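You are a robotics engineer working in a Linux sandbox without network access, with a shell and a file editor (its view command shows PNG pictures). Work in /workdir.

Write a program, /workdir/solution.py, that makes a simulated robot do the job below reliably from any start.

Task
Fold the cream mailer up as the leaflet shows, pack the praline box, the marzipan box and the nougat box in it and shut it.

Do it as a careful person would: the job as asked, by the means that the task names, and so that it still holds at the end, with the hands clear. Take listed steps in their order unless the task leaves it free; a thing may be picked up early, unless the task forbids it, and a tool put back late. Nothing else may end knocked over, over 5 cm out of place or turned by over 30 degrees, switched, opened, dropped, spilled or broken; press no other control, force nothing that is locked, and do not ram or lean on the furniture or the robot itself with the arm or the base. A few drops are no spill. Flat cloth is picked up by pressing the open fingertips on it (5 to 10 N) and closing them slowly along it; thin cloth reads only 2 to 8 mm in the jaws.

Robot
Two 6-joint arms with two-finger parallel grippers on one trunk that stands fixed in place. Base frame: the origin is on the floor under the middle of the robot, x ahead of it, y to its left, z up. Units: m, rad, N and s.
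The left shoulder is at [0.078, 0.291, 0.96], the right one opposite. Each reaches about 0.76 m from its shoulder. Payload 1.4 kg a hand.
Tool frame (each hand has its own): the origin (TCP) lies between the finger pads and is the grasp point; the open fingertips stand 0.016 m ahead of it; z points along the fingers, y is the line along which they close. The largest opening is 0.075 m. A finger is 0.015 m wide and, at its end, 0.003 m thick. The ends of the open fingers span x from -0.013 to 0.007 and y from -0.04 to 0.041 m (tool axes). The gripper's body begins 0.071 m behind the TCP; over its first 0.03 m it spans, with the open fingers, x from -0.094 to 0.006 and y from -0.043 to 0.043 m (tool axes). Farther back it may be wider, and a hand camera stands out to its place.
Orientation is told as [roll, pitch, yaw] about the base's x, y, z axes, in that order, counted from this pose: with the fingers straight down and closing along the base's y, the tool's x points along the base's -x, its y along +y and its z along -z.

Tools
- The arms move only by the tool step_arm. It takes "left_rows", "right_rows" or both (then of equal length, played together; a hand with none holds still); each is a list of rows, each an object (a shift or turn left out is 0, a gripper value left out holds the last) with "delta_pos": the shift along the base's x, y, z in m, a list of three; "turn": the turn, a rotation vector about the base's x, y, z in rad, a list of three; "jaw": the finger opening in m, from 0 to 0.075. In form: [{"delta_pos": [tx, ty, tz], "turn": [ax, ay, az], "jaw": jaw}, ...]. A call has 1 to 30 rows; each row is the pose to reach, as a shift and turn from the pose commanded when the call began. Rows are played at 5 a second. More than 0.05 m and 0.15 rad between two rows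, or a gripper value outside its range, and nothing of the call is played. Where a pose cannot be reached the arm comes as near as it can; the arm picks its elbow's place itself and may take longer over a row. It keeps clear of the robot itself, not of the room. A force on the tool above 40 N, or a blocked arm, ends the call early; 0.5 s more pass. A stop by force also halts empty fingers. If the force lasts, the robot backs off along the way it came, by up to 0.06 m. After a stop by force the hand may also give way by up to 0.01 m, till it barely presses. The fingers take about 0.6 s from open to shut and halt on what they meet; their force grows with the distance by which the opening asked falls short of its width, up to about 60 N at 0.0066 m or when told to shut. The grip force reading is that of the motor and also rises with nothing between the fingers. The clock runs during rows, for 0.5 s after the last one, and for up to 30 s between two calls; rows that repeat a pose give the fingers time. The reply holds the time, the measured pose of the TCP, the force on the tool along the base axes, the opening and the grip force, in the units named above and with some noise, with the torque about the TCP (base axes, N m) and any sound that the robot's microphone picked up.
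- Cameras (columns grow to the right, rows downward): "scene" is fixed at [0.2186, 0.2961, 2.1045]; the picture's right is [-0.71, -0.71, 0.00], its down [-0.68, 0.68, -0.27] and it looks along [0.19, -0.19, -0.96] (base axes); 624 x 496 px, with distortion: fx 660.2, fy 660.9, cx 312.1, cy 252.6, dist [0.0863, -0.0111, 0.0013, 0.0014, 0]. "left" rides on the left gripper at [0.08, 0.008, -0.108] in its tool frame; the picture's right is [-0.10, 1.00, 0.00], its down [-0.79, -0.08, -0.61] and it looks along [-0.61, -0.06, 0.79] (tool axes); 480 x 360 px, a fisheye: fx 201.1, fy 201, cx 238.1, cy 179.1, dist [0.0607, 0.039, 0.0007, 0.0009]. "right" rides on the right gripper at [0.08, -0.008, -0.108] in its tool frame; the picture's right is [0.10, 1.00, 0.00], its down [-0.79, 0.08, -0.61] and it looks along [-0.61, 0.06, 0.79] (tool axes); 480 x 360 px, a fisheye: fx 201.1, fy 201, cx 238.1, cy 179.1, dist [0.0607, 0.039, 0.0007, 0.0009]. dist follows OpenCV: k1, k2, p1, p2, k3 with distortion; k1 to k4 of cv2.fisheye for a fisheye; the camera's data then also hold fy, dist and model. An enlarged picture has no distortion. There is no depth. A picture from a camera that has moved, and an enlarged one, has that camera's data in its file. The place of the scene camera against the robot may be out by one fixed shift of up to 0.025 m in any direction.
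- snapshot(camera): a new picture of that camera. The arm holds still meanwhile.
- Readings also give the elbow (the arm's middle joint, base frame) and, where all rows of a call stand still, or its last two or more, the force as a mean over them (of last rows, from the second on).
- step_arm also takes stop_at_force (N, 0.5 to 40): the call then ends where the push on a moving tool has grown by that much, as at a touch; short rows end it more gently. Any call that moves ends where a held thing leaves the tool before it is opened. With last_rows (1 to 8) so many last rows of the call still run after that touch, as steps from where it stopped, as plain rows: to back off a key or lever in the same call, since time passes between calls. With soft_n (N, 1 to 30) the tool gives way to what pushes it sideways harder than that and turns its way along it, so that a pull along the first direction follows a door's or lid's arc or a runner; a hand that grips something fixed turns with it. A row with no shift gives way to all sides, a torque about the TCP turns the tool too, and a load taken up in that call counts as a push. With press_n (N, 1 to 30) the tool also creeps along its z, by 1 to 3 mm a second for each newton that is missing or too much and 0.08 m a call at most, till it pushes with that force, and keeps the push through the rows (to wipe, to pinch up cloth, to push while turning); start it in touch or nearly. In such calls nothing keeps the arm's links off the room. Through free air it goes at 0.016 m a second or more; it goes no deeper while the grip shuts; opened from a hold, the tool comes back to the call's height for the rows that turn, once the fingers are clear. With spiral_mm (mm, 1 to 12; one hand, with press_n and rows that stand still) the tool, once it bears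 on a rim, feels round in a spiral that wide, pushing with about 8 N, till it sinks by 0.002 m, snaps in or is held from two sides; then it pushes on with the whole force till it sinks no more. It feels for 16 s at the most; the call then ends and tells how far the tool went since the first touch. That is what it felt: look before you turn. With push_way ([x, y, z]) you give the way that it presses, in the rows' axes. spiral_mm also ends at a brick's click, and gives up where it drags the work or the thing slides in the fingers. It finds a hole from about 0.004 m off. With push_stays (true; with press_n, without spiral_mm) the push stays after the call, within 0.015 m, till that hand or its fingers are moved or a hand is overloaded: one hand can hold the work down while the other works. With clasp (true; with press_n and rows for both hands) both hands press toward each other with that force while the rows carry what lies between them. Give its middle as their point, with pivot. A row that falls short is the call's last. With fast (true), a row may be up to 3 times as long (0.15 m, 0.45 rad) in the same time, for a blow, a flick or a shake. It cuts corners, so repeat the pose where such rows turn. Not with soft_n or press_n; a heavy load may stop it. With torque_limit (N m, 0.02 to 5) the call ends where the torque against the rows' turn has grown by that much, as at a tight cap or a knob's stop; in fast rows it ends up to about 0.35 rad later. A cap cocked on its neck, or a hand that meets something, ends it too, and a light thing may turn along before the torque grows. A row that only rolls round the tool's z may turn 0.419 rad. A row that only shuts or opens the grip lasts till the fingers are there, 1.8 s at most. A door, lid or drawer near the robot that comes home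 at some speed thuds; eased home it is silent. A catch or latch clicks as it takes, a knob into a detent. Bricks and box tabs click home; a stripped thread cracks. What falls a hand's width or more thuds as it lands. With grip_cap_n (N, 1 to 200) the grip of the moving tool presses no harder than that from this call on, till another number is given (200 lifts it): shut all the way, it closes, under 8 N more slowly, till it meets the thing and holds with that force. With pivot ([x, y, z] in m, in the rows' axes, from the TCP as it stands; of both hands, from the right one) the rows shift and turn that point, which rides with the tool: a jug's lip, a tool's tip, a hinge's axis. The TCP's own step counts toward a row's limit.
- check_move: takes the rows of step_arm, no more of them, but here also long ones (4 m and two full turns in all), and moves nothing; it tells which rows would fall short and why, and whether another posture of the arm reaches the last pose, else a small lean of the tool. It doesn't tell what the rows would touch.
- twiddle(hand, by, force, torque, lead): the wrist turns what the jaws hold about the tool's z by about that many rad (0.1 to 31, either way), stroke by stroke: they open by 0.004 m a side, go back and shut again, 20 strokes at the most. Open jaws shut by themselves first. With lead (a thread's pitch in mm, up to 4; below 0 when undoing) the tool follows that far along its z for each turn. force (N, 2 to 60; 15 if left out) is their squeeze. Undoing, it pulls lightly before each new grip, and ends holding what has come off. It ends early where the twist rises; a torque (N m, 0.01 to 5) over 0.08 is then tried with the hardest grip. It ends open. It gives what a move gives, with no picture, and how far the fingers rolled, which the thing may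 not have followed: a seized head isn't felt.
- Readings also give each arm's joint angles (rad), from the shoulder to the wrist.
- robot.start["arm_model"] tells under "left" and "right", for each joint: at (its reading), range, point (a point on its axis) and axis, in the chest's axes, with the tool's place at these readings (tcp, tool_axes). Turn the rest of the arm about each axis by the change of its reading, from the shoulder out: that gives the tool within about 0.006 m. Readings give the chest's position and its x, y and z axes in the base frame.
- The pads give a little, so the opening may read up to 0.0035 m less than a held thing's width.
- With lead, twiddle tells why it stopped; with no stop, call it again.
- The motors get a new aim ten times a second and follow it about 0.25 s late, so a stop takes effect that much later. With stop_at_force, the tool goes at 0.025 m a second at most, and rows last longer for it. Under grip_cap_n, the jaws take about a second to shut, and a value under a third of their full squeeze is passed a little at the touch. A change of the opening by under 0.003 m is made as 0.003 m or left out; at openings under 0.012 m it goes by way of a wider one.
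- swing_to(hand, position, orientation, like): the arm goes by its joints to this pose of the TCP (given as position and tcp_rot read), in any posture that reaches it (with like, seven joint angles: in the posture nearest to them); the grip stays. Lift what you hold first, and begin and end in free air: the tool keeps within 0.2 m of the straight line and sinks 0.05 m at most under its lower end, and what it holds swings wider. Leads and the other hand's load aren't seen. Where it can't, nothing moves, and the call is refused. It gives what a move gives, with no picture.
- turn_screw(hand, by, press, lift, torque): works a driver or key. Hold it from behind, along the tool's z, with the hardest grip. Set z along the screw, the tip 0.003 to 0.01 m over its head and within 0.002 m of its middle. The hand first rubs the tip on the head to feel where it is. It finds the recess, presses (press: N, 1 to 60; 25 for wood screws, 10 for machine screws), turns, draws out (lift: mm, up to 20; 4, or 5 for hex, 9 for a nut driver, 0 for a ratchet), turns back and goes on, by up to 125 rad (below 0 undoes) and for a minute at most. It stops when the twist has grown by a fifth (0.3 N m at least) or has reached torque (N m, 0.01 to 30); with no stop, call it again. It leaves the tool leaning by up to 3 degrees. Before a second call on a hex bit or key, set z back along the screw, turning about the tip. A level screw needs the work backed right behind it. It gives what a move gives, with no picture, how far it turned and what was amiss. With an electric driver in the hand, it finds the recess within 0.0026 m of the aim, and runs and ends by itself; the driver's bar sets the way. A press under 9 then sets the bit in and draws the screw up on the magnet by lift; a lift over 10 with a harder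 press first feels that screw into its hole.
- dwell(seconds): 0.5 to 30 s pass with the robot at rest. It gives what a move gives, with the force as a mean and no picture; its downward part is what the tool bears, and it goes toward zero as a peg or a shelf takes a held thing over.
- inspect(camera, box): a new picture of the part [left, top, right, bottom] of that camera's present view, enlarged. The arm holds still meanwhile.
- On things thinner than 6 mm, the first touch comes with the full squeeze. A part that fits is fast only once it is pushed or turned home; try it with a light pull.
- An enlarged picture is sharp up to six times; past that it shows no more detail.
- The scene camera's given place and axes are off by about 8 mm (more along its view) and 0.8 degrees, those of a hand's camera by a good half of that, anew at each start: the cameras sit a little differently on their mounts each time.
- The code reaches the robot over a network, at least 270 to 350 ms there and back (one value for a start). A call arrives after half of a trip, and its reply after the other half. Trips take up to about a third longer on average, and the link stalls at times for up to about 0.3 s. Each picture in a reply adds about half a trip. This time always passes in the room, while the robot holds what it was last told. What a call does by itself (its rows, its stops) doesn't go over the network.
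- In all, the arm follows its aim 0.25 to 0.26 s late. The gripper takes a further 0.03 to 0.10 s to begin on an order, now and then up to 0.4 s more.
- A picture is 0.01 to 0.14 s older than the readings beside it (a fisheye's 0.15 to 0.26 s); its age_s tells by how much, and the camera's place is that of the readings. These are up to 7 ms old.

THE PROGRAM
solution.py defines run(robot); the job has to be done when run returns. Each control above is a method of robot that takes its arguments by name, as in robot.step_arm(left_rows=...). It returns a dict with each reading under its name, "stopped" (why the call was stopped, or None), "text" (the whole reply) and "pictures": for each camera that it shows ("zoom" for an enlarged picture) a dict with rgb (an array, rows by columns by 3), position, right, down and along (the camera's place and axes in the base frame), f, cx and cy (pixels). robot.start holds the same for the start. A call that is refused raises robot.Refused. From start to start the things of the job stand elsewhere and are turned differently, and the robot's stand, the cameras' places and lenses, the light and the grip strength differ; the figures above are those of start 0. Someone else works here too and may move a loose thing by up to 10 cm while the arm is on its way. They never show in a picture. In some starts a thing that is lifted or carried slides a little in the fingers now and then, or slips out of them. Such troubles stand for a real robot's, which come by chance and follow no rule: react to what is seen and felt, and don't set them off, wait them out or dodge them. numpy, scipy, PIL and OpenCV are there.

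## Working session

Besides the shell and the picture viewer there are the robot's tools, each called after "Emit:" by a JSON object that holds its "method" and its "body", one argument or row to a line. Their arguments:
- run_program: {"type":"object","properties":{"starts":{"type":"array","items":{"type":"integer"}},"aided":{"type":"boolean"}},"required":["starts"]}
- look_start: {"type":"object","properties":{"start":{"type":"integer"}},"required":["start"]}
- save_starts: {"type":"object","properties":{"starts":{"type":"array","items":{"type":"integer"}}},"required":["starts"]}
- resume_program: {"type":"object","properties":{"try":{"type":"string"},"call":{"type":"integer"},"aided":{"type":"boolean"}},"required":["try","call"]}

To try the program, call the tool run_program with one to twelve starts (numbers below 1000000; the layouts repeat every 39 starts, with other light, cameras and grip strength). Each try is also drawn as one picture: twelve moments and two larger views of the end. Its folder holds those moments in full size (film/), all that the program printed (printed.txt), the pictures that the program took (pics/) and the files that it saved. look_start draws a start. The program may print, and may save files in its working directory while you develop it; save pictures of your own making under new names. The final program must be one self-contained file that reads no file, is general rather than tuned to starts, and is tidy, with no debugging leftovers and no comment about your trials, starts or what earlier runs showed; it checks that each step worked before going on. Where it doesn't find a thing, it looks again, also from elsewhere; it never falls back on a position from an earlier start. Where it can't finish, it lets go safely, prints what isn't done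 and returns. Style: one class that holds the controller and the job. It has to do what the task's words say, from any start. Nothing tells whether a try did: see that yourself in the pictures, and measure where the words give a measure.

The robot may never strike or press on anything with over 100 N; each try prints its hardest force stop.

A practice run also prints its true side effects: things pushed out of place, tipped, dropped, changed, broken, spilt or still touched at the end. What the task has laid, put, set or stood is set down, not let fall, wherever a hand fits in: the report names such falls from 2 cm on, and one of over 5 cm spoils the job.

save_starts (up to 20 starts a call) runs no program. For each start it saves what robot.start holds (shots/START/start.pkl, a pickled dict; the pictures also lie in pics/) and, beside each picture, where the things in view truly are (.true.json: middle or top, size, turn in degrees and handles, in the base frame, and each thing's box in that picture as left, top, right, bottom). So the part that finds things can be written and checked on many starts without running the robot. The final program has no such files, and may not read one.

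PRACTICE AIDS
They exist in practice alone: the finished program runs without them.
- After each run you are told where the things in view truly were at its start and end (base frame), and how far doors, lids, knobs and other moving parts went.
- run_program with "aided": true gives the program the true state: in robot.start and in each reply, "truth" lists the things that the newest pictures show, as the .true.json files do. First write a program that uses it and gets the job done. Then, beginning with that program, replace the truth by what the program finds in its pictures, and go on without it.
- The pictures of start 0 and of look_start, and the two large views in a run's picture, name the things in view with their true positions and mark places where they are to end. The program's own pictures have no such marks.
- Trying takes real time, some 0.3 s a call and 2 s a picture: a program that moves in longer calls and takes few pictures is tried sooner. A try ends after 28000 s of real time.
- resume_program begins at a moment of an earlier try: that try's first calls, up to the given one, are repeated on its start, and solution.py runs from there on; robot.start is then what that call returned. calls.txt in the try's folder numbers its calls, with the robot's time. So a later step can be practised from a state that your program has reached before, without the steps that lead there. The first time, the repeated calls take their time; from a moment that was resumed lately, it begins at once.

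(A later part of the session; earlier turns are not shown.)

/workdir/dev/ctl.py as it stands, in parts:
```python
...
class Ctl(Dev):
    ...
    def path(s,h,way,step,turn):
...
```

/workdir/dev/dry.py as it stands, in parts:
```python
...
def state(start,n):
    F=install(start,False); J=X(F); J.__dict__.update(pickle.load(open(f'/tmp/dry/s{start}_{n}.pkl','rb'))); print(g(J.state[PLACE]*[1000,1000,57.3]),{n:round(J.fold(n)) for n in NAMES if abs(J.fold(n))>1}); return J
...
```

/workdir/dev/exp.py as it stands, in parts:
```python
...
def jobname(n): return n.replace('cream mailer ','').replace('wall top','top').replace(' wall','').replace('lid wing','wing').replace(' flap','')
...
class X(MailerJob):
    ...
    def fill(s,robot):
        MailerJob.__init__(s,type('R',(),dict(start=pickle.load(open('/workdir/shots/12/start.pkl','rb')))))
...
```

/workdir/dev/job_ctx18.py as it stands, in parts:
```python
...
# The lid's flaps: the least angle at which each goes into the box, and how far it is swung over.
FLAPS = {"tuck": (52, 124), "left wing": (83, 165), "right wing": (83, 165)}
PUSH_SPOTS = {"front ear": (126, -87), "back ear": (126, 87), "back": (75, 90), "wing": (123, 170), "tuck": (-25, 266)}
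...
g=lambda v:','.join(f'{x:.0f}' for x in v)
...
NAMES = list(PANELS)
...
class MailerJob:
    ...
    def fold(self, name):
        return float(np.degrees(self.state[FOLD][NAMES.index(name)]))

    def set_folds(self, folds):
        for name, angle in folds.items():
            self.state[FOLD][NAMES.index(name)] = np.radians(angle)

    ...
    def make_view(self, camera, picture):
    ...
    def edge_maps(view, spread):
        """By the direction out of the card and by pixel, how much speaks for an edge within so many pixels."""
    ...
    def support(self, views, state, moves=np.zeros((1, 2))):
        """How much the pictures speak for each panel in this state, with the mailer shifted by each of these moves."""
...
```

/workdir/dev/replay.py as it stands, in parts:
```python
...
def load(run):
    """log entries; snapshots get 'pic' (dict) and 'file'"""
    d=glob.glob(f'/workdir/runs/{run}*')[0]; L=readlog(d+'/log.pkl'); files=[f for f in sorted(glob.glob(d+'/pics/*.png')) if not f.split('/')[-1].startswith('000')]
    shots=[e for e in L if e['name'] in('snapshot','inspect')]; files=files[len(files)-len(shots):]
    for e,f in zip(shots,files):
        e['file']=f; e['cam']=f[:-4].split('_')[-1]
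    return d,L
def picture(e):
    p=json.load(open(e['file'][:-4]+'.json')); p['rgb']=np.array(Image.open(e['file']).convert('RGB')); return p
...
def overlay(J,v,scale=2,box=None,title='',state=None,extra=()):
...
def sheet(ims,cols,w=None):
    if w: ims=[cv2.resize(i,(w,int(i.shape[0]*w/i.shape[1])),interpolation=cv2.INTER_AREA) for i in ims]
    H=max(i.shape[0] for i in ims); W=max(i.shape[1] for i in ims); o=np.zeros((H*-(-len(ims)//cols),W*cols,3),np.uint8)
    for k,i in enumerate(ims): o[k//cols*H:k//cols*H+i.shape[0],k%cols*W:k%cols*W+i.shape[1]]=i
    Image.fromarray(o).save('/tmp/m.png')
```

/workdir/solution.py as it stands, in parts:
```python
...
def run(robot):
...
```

```bash
cd /workdir && cat dev/replay.py | cut -c1-200; cat dev/at.py; sed -n 638,815p dev/job.py
```

```text
import sys,json; sys.path.insert(0,'/workdir/dev')
from exp import *
from PIL import Image
def load(run):
    """log entries; snapshots get 'pic' (dict) and 'file'"""
    d=glob.glob(f'/workdir/runs/{run}*')[0]; L=readlog(d+'/log.pkl'); files=[f for f in sorted(glob.glob(d+'/pics/*.png')) if not f.split('/')[-1].startswith('000')]
    shots=[e for e in L if e['name'] in('snapshot','inspect')]; files=files[len(files)-len(shots):]
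    for e,f in zip(shots,files):
        e['file']=f; e['cam']=f[:-4].split('_')[-1]
    return d,L
def picture(e):
    p=json.load(open(e['file'][:-4]+'.json')); p['rgb']=np.array(Image.open(e['file']).convert('RGB')); return p
def job_at(d,e,cls=MailerJob):
    J=cls.__new__(cls); J.__dict__.update(e['all'] if 'all' in e else pickle.load(open(sorted(glob.glob(d+'/*.pkl')+glob.glob('/workdir/runs/*_'+d.split('_')[-1]+'/*.pkl'),key=lambda f:'log.pkl' in f)
    J.state=e['state'].copy(); J.lens=e['lens']; J.last=e['last']; J.reading=e['reading']; J.T=e['T']; J.blocks=J.blocks if isinstance(J.blocks,dict) else {}
    if e['cov'] is not None: J.cov=e['cov'].astype(float)
    return J
def overlay(J,v,scale=2,box=None,title='',state=None,extra=()):
    im=cv2.resize(v['rgb'],None,fx=scale,fy=scale,interpolation=cv2.INTER_CUBIC); rots,shifts=J.frames(state)
    pts=J.edges_in_sight(v,J.state if state is None else state)[1]
    if 'free' in v: im=np.uint8(im*(.6+.4*cv2.resize(v['free'],im.shape[1::-1]))[...,None])
    def dot(P,c):
        for x,y in (project(v,P)+.5)*scale-.5:
            if 0<=x<im.shape[1] and 0<=y<im.shape[0]: cv2.circle(im,(int(x*16),int(y*16)),14,c,-1,cv2.LINE_AA,4)
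    dot(pts,(255,0,0))
    if v.get('hand'):
        h=v['hand']; R=v['axes']@J.lens[h][1].T; p=v['place']-R@J.lens[h][0]; w=v['jaw']*500
        F=np.array([(6.5,s*(w+np.interp(z,(-40,-11,16),(18.6,6.6,1.9))),z) for s in(1,-1) for z in range(16,-41,-4)])/1000; dot(p+F@R.T,(0,255,0))
    for P,c in extra: dot(P,c)
    if box: im=im[box[1]*scale:box[3]*scale,box[0]*scale:box[2]*scale]
    im=np.ascontiguousarray(im); cv2.putText(im,title,(4,14),0,.5,(255,255,0),1,cv2.LINE_AA); return im
def sheet(ims,cols,w=None):
    if w: ims=[cv2.resize(i,(w,int(i.shape[0]*w/i.shape[1])),interpolation=cv2.INTER_AREA) for i in ims]
    H=max(i.shape[0] for i in ims); W=max(i.shape[1] for i in ims); o=np.zeros((H*-(-len(ims)//cols),W*cols,3),np.uint8)
    for k,i in enumerate(ims): o[k//cols*H:k//cols*H+i.shape[0],k%cols*W:k%cols*W+i.shape[1]]=i
    Image.fromarray(o).save('/tmp/m.png')
import sys; sys.path.insert(0,'/workdir/dev')
from exp import *
def at(run,call):
    e=[e for e in readlog(glob.glob(f'/workdir/runs/{run}*')[0]+'/log.pkl') if e['call']==call][0]
    J=X.__new__(X); J.fill(None); J.__dict__.update(e['all'])
    if e['name']=='step_arm': J.reading=e['reply']
    return J
    def edge_points(self, rots, shifts, eye, pick=slice(None)):
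        """The edges of the faces that the eye sees and the outsides of the creases, with their directions along and outward."""
        rot, crease = rots[EDGE_PANEL[pick]], EDGE_CREASE[pick]
        points, along, out = (np.einsum("nij,nj->ni", rot, a[pick]) for a in (EDGE_POINT, EDGE_ALONG, EDGE_OUT))
        points += shifts[EDGE_PANEL[pick]]
        face = rot[:, :, 2] * np.sign(np.einsum("ni,ni->n", rot[:, :, 2], eye - points))[:, None]
        bend = out - np.einsum("nij,nj->ni", rots[PARENTS[EDGE_PANEL[pick]]], EDGE_OUT[pick])
        sharp = np.linalg.norm(bend, axis=1) > 0.6
        face[crease] = out[crease] = unit(bend[crease] + 1e-9)
        return points + HALF_CARD * face, along, out, sharp | ~crease

    @staticmethod
    def crossings(rots, shifts, eye, points):
        """For each panel and point, how far along the line from the eye to the point the panel is met."""
        origin = np.einsum("kji,kj->ki", rots, eye - shifts)[:, None]
        rays = np.einsum("kji,nj->kni", rots, points - eye)
        far = -origin[..., 2] / np.where(np.abs(rays[..., 2]) < 1e-9, 1e-9, rays[..., 2])
        inside = covered(MASKS, origin[..., :2] + far[..., None] * rays[..., :2], np.arange(len(rots))[:, None])
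        return np.where(inside & (far > 0), far, np.inf)

    def edges_in_sight(self, view, state, every=1):
        """Which edges the picture should show, their places, and their pixels and outward directions in it."""
        rots, shifts = self.frames(state)
        pick = np.arange(0, len(EDGE_PANEL), every)
        points, along, out, real = self.edge_points(rots, shifts, view["place"], pick)
        met = self.crossings(rots, shifts, view["place"], points)
        cut = np.flatnonzero(~EDGE_CREASE[pick])
        met[EDGE_PANEL[pick[cut]], cut] = np.inf
        seen = project(view, points)
        tangent = project(view, points + 0.001 * along) - seen
        normal = unit(tangent[:, ::-1] * (1, -1))
        side = ((project(view, points + 0.001 * out) - seen) * normal).sum(1)
        good = real & (met.min(0) > 0.998) & ((np.abs(side) > 0.06) | EDGE_CREASE[pick])
        normal[side < 0] *= -1
        return pick[good], points[good], seen[good], normal[good]

    @staticmethod
    def pixel_values(image, pixels, *index):
        rows, cols = image.shape[-2:]
        return image[index + (np.clip(pixels[..., 1] + 0.5, 0, rows - 1).astype(int), np.clip(pixels[..., 0] + 0.5, 0, cols - 1).astype(int))]

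    def match_edges(self, view, state, reach):
        """The pixels at which the expected edges are found, along their normals, and how many were looked for."""
        pick, _, seen, normal = self.edges_in_sight(view, state)
        free = self.pixel_values(view["free"], seen) > 0
        pick, seen, normal = pick[free], seen[free], normal[free]
        if len(pick) == 0:
            return pick, seen, normal, 0
        steps = np.arange(-reach - 2, reach + 2.1, 0.5)
        pixels = seen[:, None] + steps[:, None] * normal[:, None]
        line = sum(sample(view["smooth"], pixels + d * normal[:, None, ::-1] * (1, -1)) for d in (-1.2, 0, 1.2)) / 3
        blue, steps, index = line[..., 2], steps[2:-2], np.arange(len(pick))
        drop = blue[:, :-4] - blue[:, 4:]
        strength = np.maximum(drop, -0.5 * drop) / (np.maximum(blue[:, :-4], blue[:, 4:]) + 15) * self.pixel_values(view["free"], pixels[:, 2:-2])
        best = np.clip(np.argmax(strength * np.exp(-0.5 * (steps / (reach + 1)) ** 2), 1), 1, len(steps) - 2)
        drop *= np.sign(drop[index, best])[:, None]
        for _ in range(2):
            best = np.clip(best + np.argmax([drop[index, best + d] for d in (-1, 0, 1)], 0) - 1, 1, len(steps) - 2)
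        a, b, c = (drop[index, best + d] for d in (-1, 0, 1))
        offset = steps[best] + 0.5 * np.clip(0.5 * (a - c) / np.minimum(a - 2 * b + c, -1e-3), -1, 1)
        good = strength[index, best] > 0.07
        return pick[good], (seen + offset[:, None] * normal)[good], normal[good], len(pick)

    @staticmethod
    def edge_maps(view, spread):
        """By the direction out of the card and by pixel, how much speaks for an edge within so many pixels."""
        shade, maps = np.log(cv2.GaussianBlur(view["smooth"][..., 2], (0, 0), 0.6) + 15), []
        across, down = (cv2.Sobel(shade, cv2.CV_32F, dx, 1 - dx) / 4 for dx in (1, 0))
        for angle in range(0, 360, 20):
            drop, slant = -across * cosd(angle) - down * sind(angle), np.abs(across * sind(angle) - down * cosd(angle))
            edge = np.float32(np.clip((np.maximum(drop, -0.5 * drop) - 0.8 * slant - 0.03) / 0.22, 0, 1) * view["free"])
            edge = cv2.GaussianBlur(cv2.dilate(edge, cv2.getStructuringElement(cv2.MORPH_ELLIPSE, (2 * spread + 1,) * 2)), (0, 0), spread / 2)
            maps.append((edge - 0.6 * cv2.blur(edge, (41, 41)) - 0.1) * view["free"])
        return np.array(maps)

    def support(self, views, state, moves=np.zeros((1, 2))):
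        """How much the pictures speak for each panel in this state, with the mailer shifted by each of these moves."""
        total = 0
        for view in views:
            pick, points, _, normal = self.edges_in_sight(view, state, 2)
            ways = np.round(np.arctan2(normal[:, 1], normal[:, 0]) * 9 / np.pi).astype(int) % 18
            pixels = project(view, points + np.c_[moves, 0 * moves[:, 0]][:, None])
            total += self.pixel_values(view["maps"], pixels, ways) @ np.eye(len(NAMES))[EDGE_PANEL[pick]]
        return total

    def search(self, views):
        """Find the place and the loose creases' angles roughly, within what is allowed for them."""
        spread, mean, state = np.sqrt(np.diag(self.cov)), self.state, self.state.copy()

        def around(k, step):
            return mean[k] + step * np.arange(-int(3 * spread[k] / step), int(3 * spread[k] / step) + 1)

        for size, step, angle in ((3, 0.005, 0.06), (2, 0.003, 0.035)):
            for view in views:
                view["maps"] = self.edge_maps(view, size)
            spots, best = np.array(list(product(around(PLACE.start, step), around(PLACE.start + 1, step)))), -np.inf
            yaws = around(PLACE.stop - 1, angle)
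            if size == 2:
                spots, yaws = spots[np.abs(spots - state[PLACE][:2]).max(1) < 0.012], yaws[np.abs(yaws - state[PLACE][2]) < 0.12]
            trial = state.copy()
            for trial[PLACE.stop - 1] in yaws:
                doubt = (((np.c_[spots, np.full(len(spots), trial[PLACE][2])] - mean[PLACE]) / spread[PLACE]) ** 2).sum(1)
                scores = self.support(views, trial, spots - trial[PLACE][:2]).sum(1) - doubt
                if scores.max() > best:
                    best, state[PLACE] = scores.max(), (*spots[scores.argmax()], trial[PLACE][2])
            for k in FOLD.start + np.flatnonzero(spread[FOLD] > 0.03):
                angles, scores = np.clip(around(k, angle), RESTING[0], max(RESTING[1], mean[k])), []
                for state[k] in angles:
                    scores.append(self.support(views, state).sum() - 0.7 * ((state[k] - mean[k]) / spread[k]) ** 2)
                state[k] = angles[np.argmax(scores)]
        return state

    def sweep(self, views):
        """Try all angles for the free creases whose panels are hardly seen where they should be."""
        angles, free = np.arange(*RESTING, 0.085), self.free()
        near = ["front", "lid", "tuck"] + [view["hand"] + part for view in views for part in EARS + (" outer", " wing")]
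        for k in [NAMES.index(name) for name in near if free[NAMES.index(name)]]:
            now, state, scores = self.support(views, self.state)[0], self.state.copy(), []
            if now[k] < 5 and now[CARRIES[k]].sum() < 12 or NAMES[k] in ("front", "lid"):
                for state[FOLD.start + k] in angles:
                    scores.append(self.support(views, state).sum())
                if max(scores) > now.sum() + 12: print('   sweep',NAMES[k],round(now[k],1),round(now[CARRIES[k]].sum(),1),round(now.sum()),round(self.fold(NAMES[k])),'->',round(np.degrees(angles[np.argmax(scores)])),round(max(scores)-now.sum(),1))
                if max(scores) > now.sum() + 12:
                    self.state[FOLD.start + k] = angles[np.argmax(scores)]
                    self.loosen(0, 0, 5 * CARRIES[k] * free)
                    self.track(views)

    def edge_system(self, view, state, match):
        """Distances of the model's edges from the matched ones in pixels, and their derivatives."""
        pick, found, normal, _ = match
        rots, shifts = self.frames(state)
        points = self.edge_points(rots, shifts, view["place"], pick)[0]
        seen = project(view, points)
        slope = np.stack([((project(view, points + d) - seen) * normal).sum(1) for d in np.eye(3) * 1e-5], 1) / 1e-5
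        jac = np.zeros((len(pick), len(state)))
        jac[:, PLACE] = np.c_[slope[:, :2], np.cross(points - shifts[0], slope)[:, 2]]
        for k, name in enumerate(NAMES[1:], 1):
            hinge = rots[k] @ np.r_[PANELS[name][1], 0] / 1000 + shifts[k]
            axis = rots[k] @ np.r_[PANELS[name][2], 0]
            jac[:, FOLD.start + k] = np.cross(points - hinge, slope) @ axis * CARRIES[k][EDGE_PANEL[pick]]
        jac[:, ARM[view["hand"]]] = -np.c_[np.cross(points - view["place"], slope), slope] @ view["twists"]
        return ((seen - found) * normal).sum(1), jac

    def camera_twists(self, view, state):
        place, axes = self.camera_pose(view, state)
        moved = [self.camera_pose(view, state + d) for d in np.eye(len(state))[ARM[view["hand"]]] * 1e-4]
        return np.array([np.r_[cv2.Rodrigues(r @ axes.T)[0].ravel(), p - place] for p, r in moved]).T / 1e-4

    def loosen(self, shift, yaw, folds=np.zeros(len(NAMES))):
        """Allow for what may have moved since the last picture, in mm and degrees."""
        self.cov += np.diag(np.r_[np.zeros(PLACE.start), shift / 1000, shift / 1000, np.radians(np.r_[yaw, folds])] ** 2)

    def track(self, views, reaches=(4, 3, 2, 2), start=None):
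        """Refine the whole estimate on these pictures; gives the share of the expected edges that fit."""
        mean, cov = self.state.copy(), self.cov.copy()
        for view in views:
            block = np.arange(len(mean))[ARM[view["hand"]]]
            mean[block[15:]] = cov[block[15:]] = cov[:, block[15:]] = 0
            cov[block, block] += (ARM_SPREAD * np.where(np.arange(21) < 15, 0.02, 1)) ** 2
        state, prior = (mean if start is None else start).copy(), np.linalg.inv(cov)
        for reach in reaches:
            for view in views:
                view["place"], view["axes"] = self.camera_pose(view, state)
                view["twists"] = self.camera_twists(view, state)
            matches, scale = [self.match_edges(view, state, reach) for view in views], max(reach / 4, 0.6)
            for _ in range(3):
                info, pull, misses = prior.copy(), prior @ (state - mean), []
                for view, match in zip(views, matches):
                    view["place"], view["axes"] = self.camera_pose(view, state)
                    miss, jac = self.edge_system(view, state, match)
                    weight = 1 / (1 + (miss / scale) ** 2) ** 2 / (2.5 * scale) ** 2
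                    info += jac.T * weight @ jac
                    pull += jac.T @ (weight * miss)
                    misses.append(miss)
                state -= np.linalg.solve(info, pull)
        self.state, self.cov = state, np.linalg.inv(info)
        return (np.abs(np.concatenate(misses)) < 1).sum() / max(60, sum(match[3] for match in matches))
```

```bash
cd /workdir && sed -n 1195,1302p dev/job.py
```

```text
    def apart(first, second):
        """How far two places of the mailer put its parts from each other."""
        return np.linalg.norm(np.r_[first[:2] - second[:2], 0.12 * wrapped(first[2] - second[2])])

    def locate(self, views, thorough=False, least=0.3):
        """Find the mailer's place and creases in these pictures, whether or not the last step came off. Gives the fit."""
        expected, found = (self.state.copy(), self.cov.copy()), []
        free = self.free()
        change = (self.state[FOLD] - self.seen) * free
        doubt = np.maximum(np.abs(change) / 2.5, np.radians(np.where(free, 5, 2.5)) * (np.abs(self.state[FOLD]) > 0.1))
        doubt = np.sqrt(np.maximum(doubt ** 2 - np.diag(self.cov)[FOLD], 0)) * [name not in self.latched for name in NAMES]
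        chained = np.abs(change[PARENTS]).max() > 0.45
        for shift, yaw, share in ((6, 3, 1.0), (36, 10, 0.8)):
            for undone in (0, 0.5, 1) if chained else (0,):
                self.state, self.cov = expected[0].copy(), expected[1].copy()
                self.state[FOLD] -= undone * change
                self.loosen(shift, yaw, np.degrees(doubt))
                fit = self.track(views, start=self.search(views))
                found.append((share * self.support(views, self.state).sum() - 8 * (undone > 0), fit, self.state, self.cov))
            _, fit, self.state, self.cov = max(found, key=lambda result: result[0])
            if fit > 0.55:
                break
        if fit < least:
            self.state, self.cov = expected
            return fit
        if thorough:
            self.sweep(views)
        for top, inner in [(side + " top", side + " inner") for side in HANDS if side + " top" not in self.latched]:
            curl = self.fold(top) + self.fold(inner)
            self.set_folds({top: 0.4 * curl, inner: 0.6 * curl})
        self.seen = self.state[FOLD].copy()
        self.rests.update({name: self.fold(name) for name, led in zip(NAMES, self.led()) if not led})
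        rots, shifts = self.scene({})
        for hand, (name, _) in self.held.items():
            (place, axes), k = self.true_pose(hand, self.last[hand]["q"]), NAMES.index(name)
            self.held[hand] = name, ((place + axes @ TIP - shifts[k]) @ rots[k], rots[k].T @ axes)
        return fit

    def led(self):
        """Which creases lie between the floor and a pinched panel."""
        return CARRIES[:, [NAMES.index(name) for name, _ in self.held.values()]].any(1)

    def free(self):
        return np.array([name not in self.latched for name in NAMES]) & ~self.led()

    def glance(self, hand):
        """Check on the mailer from where the hand is."""
        expected = self.state[PLACE].copy()
        if self.locate([self.snap(hand)]) < 0.2 or self.apart(expected, self.state[PLACE]) > 0.025:
            raise Setback("the mailer is not where it was")

    def look(self):
        """Stand off with the free hands and see how the mailer is, from elsewhere if need be."""
        free = sorted(set(HANDS) - set(self.held), key=lambda hand: self.pose(hand)[0][2])
        for first, least in enumerate((0.5, 0.45, 0.4)):
            for hand in free:
                self.park(hand, first)
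            if self.locate([self.snap(hand) for hand in free], True, least) >= least:
                return
            self.loosen(20, 8, [10 * (name not in self.latched and abs(self.fold(name)) > 6) for name in NAMES])
        raise Setback("the mailer cannot be made out")

    def spot_treat(self, view, name):
        """Note where this picture shows a treat's box, if it does."""
        score, centre, yaw = self.search_treat(view, name, TABLE + 0.022)
        old = self.blocks.get(name)
        moved = old is not None and np.linalg.norm((centre - old[0])[:2]) > 0.02
        height = TABLE + TREATS[name][2] + BOARD * (not moved) if moved or old is None else old[0][2]
        clear, centre, yaw = self.fit_treat([view], name, np.r_[centre[:2], height], yaw)
        print(f'{name[:3]} {score:.2f}/{clear:.2f}', end=' ')
        if score > 0.45 and clear > 0.3:
            self.blocks[name] = (centre, yaw, np.array(TREATS[name]))
            return True
        return False

    def find_treat(self, name):
        """Look for a treat's box where it was seen last, then all over the table; the other loose ones are noted too."""
        spots = [self.blocks[name][0][:2]] if name in self.blocks else []
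        for x, y in spots + SEARCH_SPOTS:
            if self.get_to("right", self.vantage("right", np.array([x, y, TABLE]), 0.23, 12, 0)):
                view = self.snap("right")
                seen = [other for other in reversed(TREATS) if other not in self.packed and self.spot_treat(view, other)]
                if name in seen:
                    return
        raise Setback(f"the {name} is nowhere to be seen")

    # ---- ways of handling the card ----

    def course(self, *stops, step=8):
        """Crease angles in small steps from the present ones through the stops."""
        path = [{name: self.fold(name) for stop in stops for name in stop}]
        for stop in stops:
            start = path[-1]
            count = 1 + int(max(abs(angle - start[name]) for name, angle in stop.items()) / step)
            path += [{name: angle + (stop.get(name, angle) - angle) * (i + 1) / count for name, angle in start.items()}
                     for i in range(count)]
        return path

    def at_rest(self, path):
        """Where the creases spring back to after this course."""
        rests = {name: self.rests[name] for name in path[0]}
        for folds in path:
            for name, angle in folds.items():
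                way = np.sign(angle - rests[name])
                if abs(angle - rests[name]) > ELASTIC:
                    rests[name] = way * max(way * rests[name], min(way * KEPT * (angle - way * ELASTIC), way * angle - ELASTIC))
        return rests
```

```bash
cd /workdir && cat > dev/see.py <<'E'
"""see.py RUN call call ... : pictures with the model at the TRUE folds overlaid"""
import sys; sys.path.insert(0,'/workdir/dev')
from replay import *
def view_at(d,L,call,true=True):
    e=[e for e in L if e['call']==call][0]; J=X.__new__(X); J.fill(None); J.__dict__.update(e['all']); J.state=e['state'].copy()
    nxt=[x for x in L if x['call']>call and x['name']=='step_arm']
    if nxt: J.state=nxt[0]['state'].copy(); J.lens=nxt[0]['lens']
    v=J.make_view(e['cam'],picture(e)) if 0 else None
    return e,J
if __name__=='__main__':
    import inspect; print(inspect.getsource(MailerJob.make_view),inspect.getsource(MailerJob.snap))
E
python3 dev/see.py; grep -n "pickle.dump(dict(call" dev/exp.py | cut -c200-700
```

```text
    def make_view(self, camera, picture):
        view = dict(picture, hand=camera if camera in HANDS else None, place=np.array(picture["position"]),
                    axes=turn(turn_of(np.c_[picture["right"], picture["down"], picture["along"]])))
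        view["smooth"] = cv2.GaussianBlur(picture["rgb"].astype(np.float32), (0, 0), 0.7)
        if view["hand"]:
            axes = view["axes"] @ self.mount[camera][1].T
            view["q"] = self.inverse(camera, view["place"] - axes @ self.mount[camera][0], axes, self.last[camera]["q"])[0]
            view["jaw"] = self.reading[camera + "_width"]
            view["place"], view["axes"] = self.camera_pose(view, self.state)
        view["free"] = self.unhidden(view)
        return view
     def snap(self, camera):
        return self.make_view(camera, self.robot.snapshot(camera=camera)["pictures"][camera])

apshot' else None,lens=J.lens,sent=dict(J.sent),last=dict(J.last),T=dict(J.T),reading={k:v for k,v in J.reading.items() if k not in('pictures','text','truth','arm_model')},tag=J.tag,all={k:v for k,v in J.__dict__.items() if k not in('robot','reading')}|dict(reading={k:v for k,v in J.reading.items() if k!='pictures'})),f)
```

```bash
cd /workdir && cat > dev/see.py <<'E'
"""see.py RUN [t|e] call call ... : pictures with the model overlaid (t = at the TRUE folds)"""
import sys; sys.path.insert(0,'/workdir/dev')
from replay import *
def state_at(L,call):
    e=[e for e in L if e['call']==call][0]; J=X.__new__(X); J.fill(None); J.__dict__.update(e['all']); J.state=J.state.copy(); J.cov=J.cov.copy(); return e,J
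def view_at(L,call,J=None):
    e,K=state_at(L,call); J=J or K
    return J,J.make_view(e['cam'],picture(e))
def set_true(J):
    for n,t in J.T.items():
        if 'now' in t and jobname(n) in NAMES and jobname(n) not in J.latched: J.set_folds({jobname(n):t['now']})
if __name__=='__main__':
    d,L=load(sys.argv[1]); ims=[]
    for c in map(int,sys.argv[3:]):
        e,J=state_at(L,c); nxt=[x for x in L if x['call']>c and x['name']!='snapshot']
        if nxt: J.state=nxt[0]['state'].copy()
        if sys.argv[2]=='t': set_true(J)
        v=J.make_view(e['cam'],picture(e)); ims.append(overlay(J,v,2,title=f"{c} {e['cam']}") if sys.argv[2]!='n' else cv2.resize(v['rgb'],None,fx=2,fy=2))
    sheet(ims,2,700 if len(ims)>1 else 900)
E
python3 dev/see.py 068_start0 t 413 426 427 && echo ok
```

```text
ok
```

View /tmp/m.png

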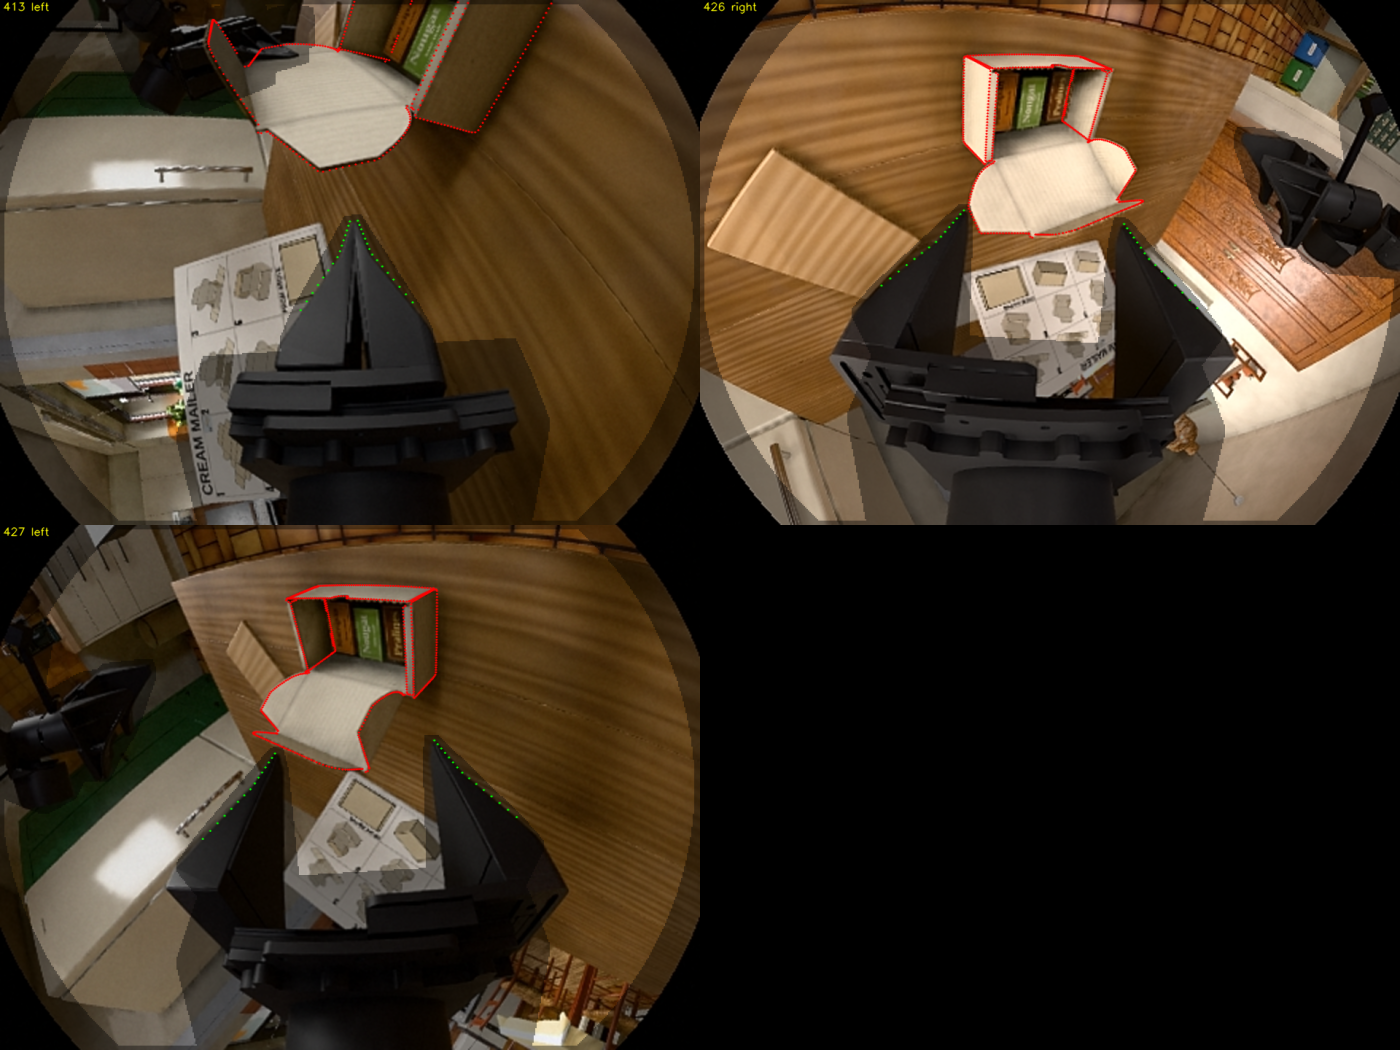

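```bash
cd /workdir && cat > /tmp/c.py <<'E'
import sys; sys.path.insert(0,'/workdir/dev')
from see import *
def curve(run,calls,name,angles=range(-70,125,10)):
    d,L=load(run); e,J=state_at(L,calls[-1]); nxt=[x for x in L if x['call']>calls[-1] and x['name']!='snapshot']
    J.state=nxt[0]['state'].copy(); set_true(J); t=J.fold(name)
    V=[view_at(L,c,J)[1] for c in calls]
    for v in V: v['maps']=J.edge_maps(v,2)
    base=J.support(V,J.state).sum(); o=[]
    for a in angles:
        J.set_folds({name:a}); o.append(J.support(V,J.state).sum()-base)
    print(run[4:],calls,name,f'{t:.0f}:',g(o))
print(list(range(-70,125,10)))
for r,c in (('068_start0',[413]),('068_start0',[426,427]),('068_start28',[397]),('068_start28',[412,413]),('068_start7',[394]),('068_start7',[408,409]),('068_start24',[537,538]),('068_start5',[465,466]),('068_start0',[388,389])): curve(r,c,'tuck')
curve('068_start24',[537,538],'right wing');curve('068_start24',[514,515],'right wing');curve('068_start24',[514,515],'left wing');curve('068_start33',[462,463],'right wing');curve('068_start33',[472,473],'right wing')
E
python3 /tmp/c.py
```

```text
[-70, -60, -50, -40, -30, -20, -10, 0, 10, 20, 30, 40, 50, 60, 70, 80, 90, 100, 110, 120]
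start0 [413] tuck 71: 2,2,2,-0,-5,-4,-6,-5,-5,-4,0,-2,-2,-1,-0,-0,-3,-2,-2,-3
start0 [426, 427] tuck 71: 1,-19,-23,-24,-49,-48,-47,-46,-43,-42,-42,-44,-39,-29,0,-40,-42,-52,-46,-37
start28 [397] tuck 77: 1,1,2,2,-5,-5,-3,-3,-1,3,-2,-3,-3,-1,-0,-0,-3,-1,-2,-3
start28 [412, 413] tuck 77: 3,6,9,9,-21,-20,-20,-21,-22,-22,-24,-25,-21,-24,3,-12,-20,-29,-21,-12
start7 [394] tuck 72: -0,-0,0,-1,-3,-5,-4,-4,-3,-4,-3,-2,-2,-3,-0,-3,-2,1,0,-7
start7 [408, 409] tuck 71: 1,-6,-13,-14,-38,-36,-34,-33,-31,-31,-33,-35,-36,-31,-1,-26,-29,-38,-30,-21
start24 [537, 538] tuck 69: -0,-3,0,5,-21,-23,-24,-26,-27,-28,-30,-30,-27,-18,-0,-15,-36,-35,-29,-20
start5 [465, 466] tuck 72: -17,-20,-21,-22,-45,-44,-44,-43,-41,-39,-38,-38,-40,-37,-1,-41,-42,-50,-43,-33
start0 [388, 389] tuck 0: -31,-34,-35,-31,-22,-7,0,0,-1,-8,-19,-31,-34,-34,-35,-31,-37,-38,-28,-26
start24 [537, 538] right wing 94: 3,3,3,10,-4,-13,-15,-15,-14,-13,-13,-12,-2,-11,-9,-7,0,-4,-12,-13
start24 [514, 515] right wing 2: -33,-31,-28,-26,-17,-14,-8,-0,1,-10,-18,-22,-26,-25,-27,-26,-26,-25,-24,-28
start24 [514, 515] left wing 90: -18,-18,-21,-20,-24,-27,-27,-28,-26,-22,-22,-20,-17,-20,-17,-10,-0,-9,-24,-31
start33 [462, 463] right wing -23: -22,-21,-18,-13,-9,-1,-9,-14,-15,-20,-26,-29,-32,-34,-32,-34,-34,-34,-34,-32
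start33 [472, 473] right wing -23: -31,-30,-23,-16,-1,-0,-7,-10,-14,-17,-21,-26,-30,-30,-31,-30,-27,-30,-28,-23
```

```bash
cd /workdir && cat dev/log.py | cut -c1-250; python3 dev/log.py 068_start28 378 392 lr q n 2>&1 | cut -c1-260; grep -n "RLW" runs/068_start33/out.txt | sed -E 's/^([0-9]+):(#[0-9]+).*(RLW=?[-0-9+?]+).*/\2 \3/' | tr '\n' ' '
```

```text
import sys; sys.path.insert(0,'/workdir/dev')
from replay import *
# usage: log.py run first last [l|r|lr] [q]
d,L=load(sys.argv[1]); a,b=int(sys.argv[2]),int(sys.argv[3]); ims=[]; hands=[h for h in HANDS if h[0] in (sys.argv[4] if len(sys.argv)>4 else 'lr')]
for e in L:
    if not a<=e['call']<=b: continue
    J=job_at(d,e,X); J.fresh=set(e['T'])
    if e['name']=='step_arm':
        J.reading=dict(J.reading,**e['reply']); o=''
        for h in hands:
            p,R=J.pose(h); q=J.read_joints(h); qs=J.inverse(h,*e['sent'][h],q)[0]; at=e['last'][h]['at']; pd,Rd=J.true_pose(h,e['last'][h]['q'])
            Lv=J.leverage(h,dict(q=q,at=at)); F=np.linalg.lstsq(Lv[:,:3]/np.sqrt(STIFFNESS)[:,None],(qs-q)*np.sqrt(STIFFNESS),rcond=None)[0]@J.basis()
            o+=f" {h[0]}={g(J.local(p+R@at))} e={g((p+R@at-pd-Rd@at)@J.basis()*1000)} F={g(F)} ft={g(-np.array(J.reading[h+'_ft_force'])@J.basis())} w={J.reading[h+'_width']*1000:.0f}"
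            if 'q' in sys.argv: o+=f" q={g(q*100)} d={g((qs-q)*1000)}"
        print(e['call'],o,'STOP' if e['reply']['stopped'] else '',J.truth() if 'n' not in sys.argv else '')
    elif e['name']=='snapshot' and e['cam'] in HANDS:
        v=J.make_view(e['cam'],picture(e)); ims.append(overlay(J,v,2,title=str(e['call'])))
    elif e['name']=='inspect': ims.append(np.ascontiguousarray(picture(e)['rgb'])); cv2.putText(ims[-1],str(e['call']),(4,14),0,.5,(255,255,0),1,cv2.LINE_AA)
if ims: sheet(ims,min(3,len(ims)),560)
378  l=-162,-3,254 e=0,4,-1 F=0,-0,-0 ft=1,-1,0 w=74 q=-25,25,165,123,86,-24 d=1,3,-1,1,3,-2 r=69,68,102 e=1,1,-4 F=-0,2,-2 ft=1,-3,-1 w=2 q=41,99,149,-17,32,-41 d=-1,-2,9,10,65,-29  
379  l=13,113,245 e=-1,-2,4 F=1,0,-2 ft=2,2,1 w=0 q=30,86,63,139,140,43 d=5,16,-7,-1,8,8 r=69,68,102 e=1,1,-4 F=-1,2,-2 ft=0,-3,-2 w=2 q=41,99,149,-17,33,-41 d=-1,-0,7,11,63,-29  
381  l=26,123,194 e=1,-1,-5 F=0,0,-1 ft=4,9,3 w=0 q=31,92,74,123,141,46 d=1,11,-8,3,2,1 r=70,61,102 e=0,-0,-5 F=0,-0,-5 ft=-0,-4,-5 w=2 q=41,98,150,-18,33,-40 d=2,22,14,63,65,-19  
382  l=26,125,196 e=1,1,-2 F=-0,-0,-0 ft=2,5,1 w=0 q=30,92,72,124,141,45 d=-3,5,-3,4,-4,-2 r=70,61,102 e=0,-0,-5 F=0,-0,-5 ft=1,-4,-5 w=2 q=41,98,150,-18,33,-40 d=2,22,14,63,65,-19  
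383  l=25,124,197 e=0,0,-1 F=-0,-0,0 ft=1,4,2 w=0 q=30,92,72,125,141,45 d=-4,-1,2,3,-9,-5 r=70,61,102 e=0,-1,-5 F=0,-0,-5 ft=2,-4,-4 w=2 q=41,98,150,-18,33,-40 d=2,23,13,63,65,-20  
384  l=22,101,212 e=-3,2,4 F=-0,-3,3 ft=-1,-7,-1 w=0 q=31,76,96,115,140,46 d=13,-15,-1,55,-21,5 r=72,62,101 e=2,1,-5 F=0,1,-5 ft=-0,1,-5 w=2 q=41,98,150,-18,33,-39 d=-5,25,8,60,98,-11  
385  l=20,80,210 e=-5,-3,1 F=1,-4,-1 ft=5,2,2 w=0 q=38,78,89,129,154,50 d=22,16,2,77,-39,13 r=73,62,102 e=3,1,-5 F=1,2,-4 ft=0,2,-4 w=2 q=40,98,150,-17,33,-40 d=-11,18,1,37,107,5  
386  l=28,77,206 e=3,10,1 F=0,-5,-0 ft=-1,-7,-2 w=0 q=44,80,87,130,168,57 d=20,-3,21,83,-56,7 r=72,62,102 e=3,1,-4 F=0,2,-3 ft=-0,2,-1 w=2 q=41,98,150,-17,33,-40 d=-9,11,-3,23,80,6  
387  l=28,60,197 e=3,8,2 F=0,-5,-1 ft=-3,-9,-5 w=0 q=46,71,105,121,167,58 d=19,14,9,105,-54,6 r=72,61,103 e=2,-0,-4 F=0,2,-2 ft=-0,2,-0 w=2 q=41,98,150,-16,33,-41 d=-5,5,-5,16,55,12  
388  l=25,33,176 e=0,-10,-4 F=-0,-3,-1 ft=-2,-5,-2 w=0 q=48,71,114,121,165,60 d=9,-2,25,36,-22,0 r=71,59,104 e=1,-2,-3 F=0,1,-1 ft=-0,-1,2 w=2 q=41,98,150,-18,32,-41 d=-2,4,-9,28,28,4  
389  l=25,36,159 e=0,-5,-2 F=-0,-0,-3 ft=-2,-2,-4 w=0 q=48,68,125,110,166,60 d=3,15,15,3,4,-3 r=69,58,104 e=-0,-3,-3 F=0,-0,-1 ft=-0,1,0 w=2 q=41,98,150,-17,32,-42 d=2,3,-1,26,8,7  
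390  l=23,39,155 e=-2,-3,2 F=0,1,-5 ft=-1,1,-4 w=0 q=47,69,126,108,166,59 d=-3,27,9,-22,17,-4 r=69,58,103 e=-1,-4,-3 F=0,-1,-1 ft=1,-1,-0 w=2 q=41,98,150,-17,32,-41 d=5,4,-2,39,-1,-2  
391  l=24,40,152 e=-1,-2,-1 F=0,1,-5 ft=-0,3,-4 w=0 q=47,69,127,106,166,59 d=-2,30,1,-22,19,-2 r=69,58,103 e=-1,-4,-3 F=0,-1,-1 ft=1,-1,-0 w=2 q=41,98,150,-17,32,-41 d=5,4,-2,39,-1,-2  
392  l=24,40,151 e=-1,-1,-2 F=0,2,-4 ft=3,4,-2 w=0 q=47,69,126,106,167,59 d=-2,27,-4,-22,20,1 r=69,58,103 e=-1,-4,-3 F=0,-1,-1 ft=0,-1,1 w=2 q=41,98,150,-17,32,-41 d=5,4,-2,39,-1,-2  
#110 RLW=39 #113 RLW35-2 #117 RLW=96 #123 RLW50-3 #127 RLW50+1 #135 RLW=-17 #137 RLW=-17 #147 RLW=-3 #216 RLW=-76 #219 RLW-31+29 #221 RLW-31+29 #231 RLW=-46 #234 RLW-31+29 #236 RLW-31+29 #241 RLW=-31 #244 RLW-31+29? #247 RLW-31+29 #252 RLW=7 #256 RLW-12+15? #261 RLW=-12? #264 RLW=-12? #265 RLW=-12? #266 RLW=-12? #269 RLW-12+15? #272 RLW=-12 #275 RLW-12+14? #280 RLW-12+14 #282 RLW-12+13 #289 RLW-12+14 #291 RLW-12+14? #299 RLW=-12? #302 RLW-12+14 #305 RLW-12+14? #311 RLW=-12? #314 RLW-12+13 #319 RLW=-12? #322 RLW=-12? #323 RLW=-12? #324 RLW=-12? #327 RLW-12+13? #332 RLW-12+13 #345 RLW-12+12 #348 RLW-12+12 #350 RLW-12+12 108:pra 0.49/0.37 #357 peak  1158s r=343,66,18 e=-0,1,-1 r=0 F=0.1,-0.6,1.3 w=40   | 398,106,-91 LOW=90 LWT=81 LBE=90 LFE=90 LIW=98 BW=89? FW=90? L=-22 ROW=90? RLW=-12 RBE=90 RWT=81? RIW=99? RFE=90? #361 RLW-12+12? #368 RLW=-12? #371 RLW-19+19 #375 RLW-19+19 116:mar 0.85/0.61 #384 peak  1219s r=437,71,19 e=-0,1,-0 r=0 F=-0.1,-0.2,-0.0 w=39   | 393,125,-86 LOW=90 LWT=81 LBE=90 LFE=90 LIW=98 BW=90 FW=90 L=-23 ROW=90? RLW=-19? RBE=90? RWT=81? RIW=99? RFE=90? #395 RLW-19+18 #398 RLW-19+18 #400 RLW-19+18 125:mar 0.90/0.70 #410 peak  1271s r=436,69,12 e=-1,4,3 r=1 F=0.1,0.8,-5.8 w=40   | 393,125,-86 LOW=90 LWT=81 LBE=90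 LFE=90 LIW=98 BW=90 FW=90 L=-23 ROW=90? RLW=-19? RBE=90? RWT=81? RIW=99? RFE=90? #414 RLW-19+18 #418 RLW=-19 #421 RLW-19+18 #425 RLW-19+18 133:nou 0.93/0.77 #436 peak  1332s r=507,99,16 e=-1,-3,-3 r=1 F=-0.1,-1.2,3.0 w=37   | 393,125,-86 LOW=90 LWT=81 LBE=90 LFE=90 LIW=98 BW=90 FW=90 L=-23 ROW=90? RLW=-19? RBE=90? RWT=81? RIW=99? RFE=90? #440 RLW-19+18? #444 RLW=-19? #447 RLW-20+18 #451 RLW-20+18 #453 RLW-20+18 #463 RLW-23+22 #465 RLW-23+22? #473 RLW-23+22 #475 RLW-23+22 #485 RLW-23+22 #487 RLW-23+22? #496 RLW-23+22 #498 RLW-23+22 #508 RLW-23+22 #510 RLW-23+22? #518 RLW-23+22 #520 RLW-23+22 #530 RLW-23+22 
```

```bash
cd /workdir && sed -n 344,520p dev/job.py
```

```text
    def pose(self, hand):
        return self.true_pose(hand, self.read_joints(hand))

    def resync(self, hand):
        self.last[hand] = dict(q=self.read_joints(hand), jaw=self.reading[hand + "_width"], at=TIP, load=np.zeros(6),
                               way=np.zeros(6))
        self.jaw[hand], self.trim[hand] = self.last[hand]["jaw"], np.zeros(6)

    def anchor(self, hand):
        """Command the pose that is read, so that it is known what the next rows count from."""
        reading, pose = self.reading, self.read_pose(hand)
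        with suppress(self.robot.Refused):
            self.reading = self.robot.swing_to(hand=hand, position=reading[hand + "_position"], orientation=reading[hand + "_tcp_rot"],
                                               like=reading[hand + "_joint angles"])
        self.sent[hand], self.jaw[hand] = pose, -1.0

    def plan(self, hand, aims, pace):
        """Rows of joint readings that lead through the aims: straight lines, or by the joints for a swing."""
        rows = [self.last[hand]]
        for aim in aims:
            old = rows[-1]
            place, axes = self.true_pose(hand, old["q"])
            at, load, jaw = aim.get("at", TIP), aim.get("load", np.zeros(6)), aim.get("jaw", old["jaw"])
            start = place + axes @ at
            end, twist = aim.get("point", start), turn_of(aim.get("axes", axes) @ axes.T)
            step = aim.get("pace", pace) / 1000
            count = max(np.linalg.norm(end - start) / step, np.linalg.norm(twist) / min(0.11, 0.03 + 4 * step),
                        np.linalg.norm((load - old["load"])[:3]) / 3, aim.get("rows", 1))
            if aim.get("swing"):
                goal = self.reach(hand, end - aim["axes"] @ at, aim["axes"], self.chain[hand]["rest"])
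                count = max(count, np.abs(goal - old["q"]) @ (14, 14, 10, 5, 5, 3) / 1.5, np.abs(goal - old["q"]).max() * 10)
            count = int(np.ceil(count - 1e-6))
            parts = np.arange(1, count + 1) / count
            if aim is aims[-1] and np.linalg.norm(end - start) / count > 0.007:
                parts = np.r_[parts[:-1], 1 - 0.4 / count, 1 - 0.12 / count, 1]
            for part in parts:
                if aim.get("swing"):
                    q = old["q"] + part * (goal - old["q"])
                else:
                    rot = turn(twist * part) @ axes
                    q = self.reach(hand, start + (end - start) * part - rot @ at, rot, rows[-1]["q"])
                rows.append(dict(q=q, at=at, load=old["load"] + (load - old["load"]) * part, folds=aim.get("folds", {}),
                                 jaw=old["jaw"] + (jaw - old["jaw"]) * part if aim.get("ease") else jaw,
                                 way=np.clip(rows[-1]["way"] + (q - rows[-1]["q"]) / 0.0015, -1, 1)))
        return rows

    def reach(self, hand, place, axes, guess):
        """The readings for this pose, or for one that falls a few millimetres short of it."""
        q, possible = self.joints_for(hand, place, axes, guess)
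        if not possible:
            q = np.clip(q, *(self.chain[hand]["limits"] + (0.02, -0.02)).T)
            nearest, rot = self.true_pose(hand, q)
            if np.linalg.norm(np.r_[nearest - place, 0.1 * turn_of(rot @ axes.T)]) > 0.01:
                raise Setback(f"the {hand} hand cannot reach {np.round(place, 3)}")
        return q

    def leverage(self, hand, row):
        """How the row's tool point shifts and turns with each joint."""
        place, axes, points, hinges = self.forward(hand, row["q"])
        return np.c_[np.cross(hinges, place + axes @ row["at"] - points), hinges]

    def give(self, hand, row):
        """How far beyond the row's readings the soft joints have to be sent to push with its load."""
        give = self.leverage(hand, row) @ row["load"] / STIFFNESS
        return give / max(1, np.abs(give).max() / 0.15)

    def command(self, hand, row):
        """The pose to ask for so that the joints come to the row's readings and push with its load."""
        q = row["q"] + self.give(hand, row) + row["way"] * np.where(row["way"] > 0, *self.lag[hand]) + self.trim[hand]
        limits = self.chain[hand]["limits"]
        return self.forward(hand, np.clip(q, limits[:, 0] + 0.01, limits[:, 1] - 0.01))[:2]

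    def force(self, hand):
        """The force that the tool exerts, from how far the joints stay behind their command."""
        row, q = self.last[hand], self.read_joints(hand)
        behind = self.inverse(hand, *self.sent[hand], q)[0] - q - row["way"] * np.where(row["way"] > 0, *self.lag[hand])
        weight = 1 / FRICTION_LAG
        return np.linalg.lstsq(self.leverage(hand, dict(row, q=q))[:, :3] * (weight / STIFFNESS)[:, None], behind * weight)[0]

    def move(self, ways, pace=30, trimmed=False, cap=200):
        """Play each hand's aims; pace is the longest step of a row in mm, cap the hardest grip in N."""
        plans = {hand: self.plan(hand, aims, pace) for hand, aims in ways.items()}
        length = max(map(len, plans.values()))
        for hand, rows in plans.items():
            rows += rows[-1:] * (length + 1 - len(rows))
            self.trim[hand] = self.trim[hand] * trimmed
        orders = [{hand: (*self.command(hand, rows[i]), rows[i]) for hand, rows in plans.items()} for i in range(1, length + 1)]
        self.stumbles = 0
        while orders:
            orders = self.play(orders, cap)

    def travel(self, ways):
        """Move through free air, and learn from where the joints come to rest how much they stick."""
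        before = {hand: self.last[hand]["q"] for hand in ways}
        self.move(ways)
        for hand in ways:
            row = self.last[hand]
            short = (row["q"] - self.read_joints(hand)) * row["way"]
            for j in np.flatnonzero(((row["q"] - before[hand]) * row["way"] > 0.04) & (np.abs(row["way"]) == 1)):
                shares = (0.4, 0.2) if row["way"][j] > 0 else (0.2, 0.4)
                self.lag[hand][:, j] = np.clip(self.lag[hand][:, j] + np.multiply(shares, np.clip(short[j], -0.01, 0.01)), 0, 0.03)

    def correct(self, hand, firm=None):
        """Trim the commands by what the joints fall short, except along a firm contact. Gives the miss in mm."""
        row = self.last[hand]
        short, lever = row["q"] - self.read_joints(hand), self.leverage(hand, row)[:, :3]
        if firm is not None:
            torque = lever @ firm
            short -= torque / STIFFNESS * (torque @ short) / (torque @ (torque / STIFFNESS))
        self.trim[hand] = np.clip(self.trim[hand] + short, -3 / STIFFNESS - 0.01, 3 / STIFFNESS + 0.01)
        return np.linalg.norm(short @ lever) * 1000

    def steer(self, hand, aims, chunk=3, pace=8, within=2.0, tries=3, trimmed=False, cap=200):
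        """Lead one hand through the aims in short stretches, correcting it by its readings."""
        for first in range(0, len(aims), chunk):
            stretch = aims[first:first + chunk]
            partner = {OTHER[hand]: [aim["partner"] for aim in stretch]} if "partner" in stretch[0] else {}
            self.move({hand: stretch} | partner, pace, trimmed or first > 0, cap)
            miss = self.correct(hand, stretch[-1].get("firm"))
        for _ in range(tries):
            if miss < within:
                break
            self.move({hand: [dict(aims[-1], swing=False, rows=1)]}, pace, True, cap)
            miss = self.correct(hand, aims[-1].get("firm"))

    def cut_up(self, orders):
        """Steps through the ordered poses that are short enough for a row, each with the number of orders done by then."""
        poses = self.sent
        for done, order in enumerate(orders):
            gaps = {hand: (place - poses[hand][0], turn_of(axes @ poses[hand][1].T)) for hand, (place, axes, _) in order.items()}
            parts = 1 + int(max(max(np.linalg.norm(shift) / 0.046, np.linalg.norm(twist) / 0.14) for shift, twist in gaps.values()))
            for part in np.arange(1, parts + 1) / parts:
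                yield done + int(part), {hand: (poses[hand][0] + part * shift, turn(part * twist) @ poses[hand][1], order[hand][2])
                                         for hand, (shift, twist) in gaps.items()}
            poses = order

    def play(self, orders, cap):
        """Make one call of the orders, and give those that are left."""
        steps, calls = list(self.cut_up(orders[:30]))[:30], {}
        for hand in orders[0]:
            (origin, basis), calls[hand + "_rows"] = self.sent[hand], []
            for place, axes, row in (step[hand] for _, step in steps):
                order = dict(delta_pos=(place - origin).tolist(), turn=turn_of(axes @ basis.T).tolist())
                if abs(row["jaw"] - self.jaw[hand]) >= 0.003:
                    order["jaw"] = self.jaw[hand] = float(row["jaw"])
                calls[hand + "_rows"].append(order)
                self.sent[hand], self.last[hand] = (place, axes), dict(row, folds={})
                self.set_folds(row.get("folds", {}))
        try:
            self.reading = self.robot.step_arm(**calls, grip_cap_n=GENTLE if self.carried else cap)
        except self.robot.Refused as refusal:
            self.reading = dict(self.reading, text="", stopped=str(refusal))
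        self.clicks += self.reading["text"].count("click")
        stop = self.reading["stopped"]
        halted = [hand for hand in HANDS if stop or f"{hand} hand out of reach" in self.reading["text"]]
        if not halted:
            return orders[steps[-1][0]:]
        idle, row = {hand: (*self.sent[hand], self.last[hand]) for hand in HANDS}, self.harmless(stop or "")
        for hand in halted:
            self.anchor(hand)
        self.stumbles += 1
        if row and self.stumbles < 4:
            print('   stumble', stop[:70])
            return [idle | order for order in orders[min(max(1, steps[min(row, len(steps)) - 1][0]), len(orders) - 1):]]
        for hand in halted:
            self.resync(hand)
        raise Setback(stop or f"the {halted[0]} hand fell short")

    def harmless(self, stop):
        """The row at which a call stopped, if only card slid out of idle fingers or a hand met what it was to press on."""
        row, hand, why = (re.findall(r"row (\d+) \((\w+) hand\): the (held|arm)", stop) or [(0, "left", "")])[0]
        if why == "held":
            return int(row) * (hand not in self.held and not self.carried)
        return int(row) * (self.last[hand]["load"][2] < -5)

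    # ---- the mailer's own frame: mm, u to its right, v toward its lid, heights above the table ----
```

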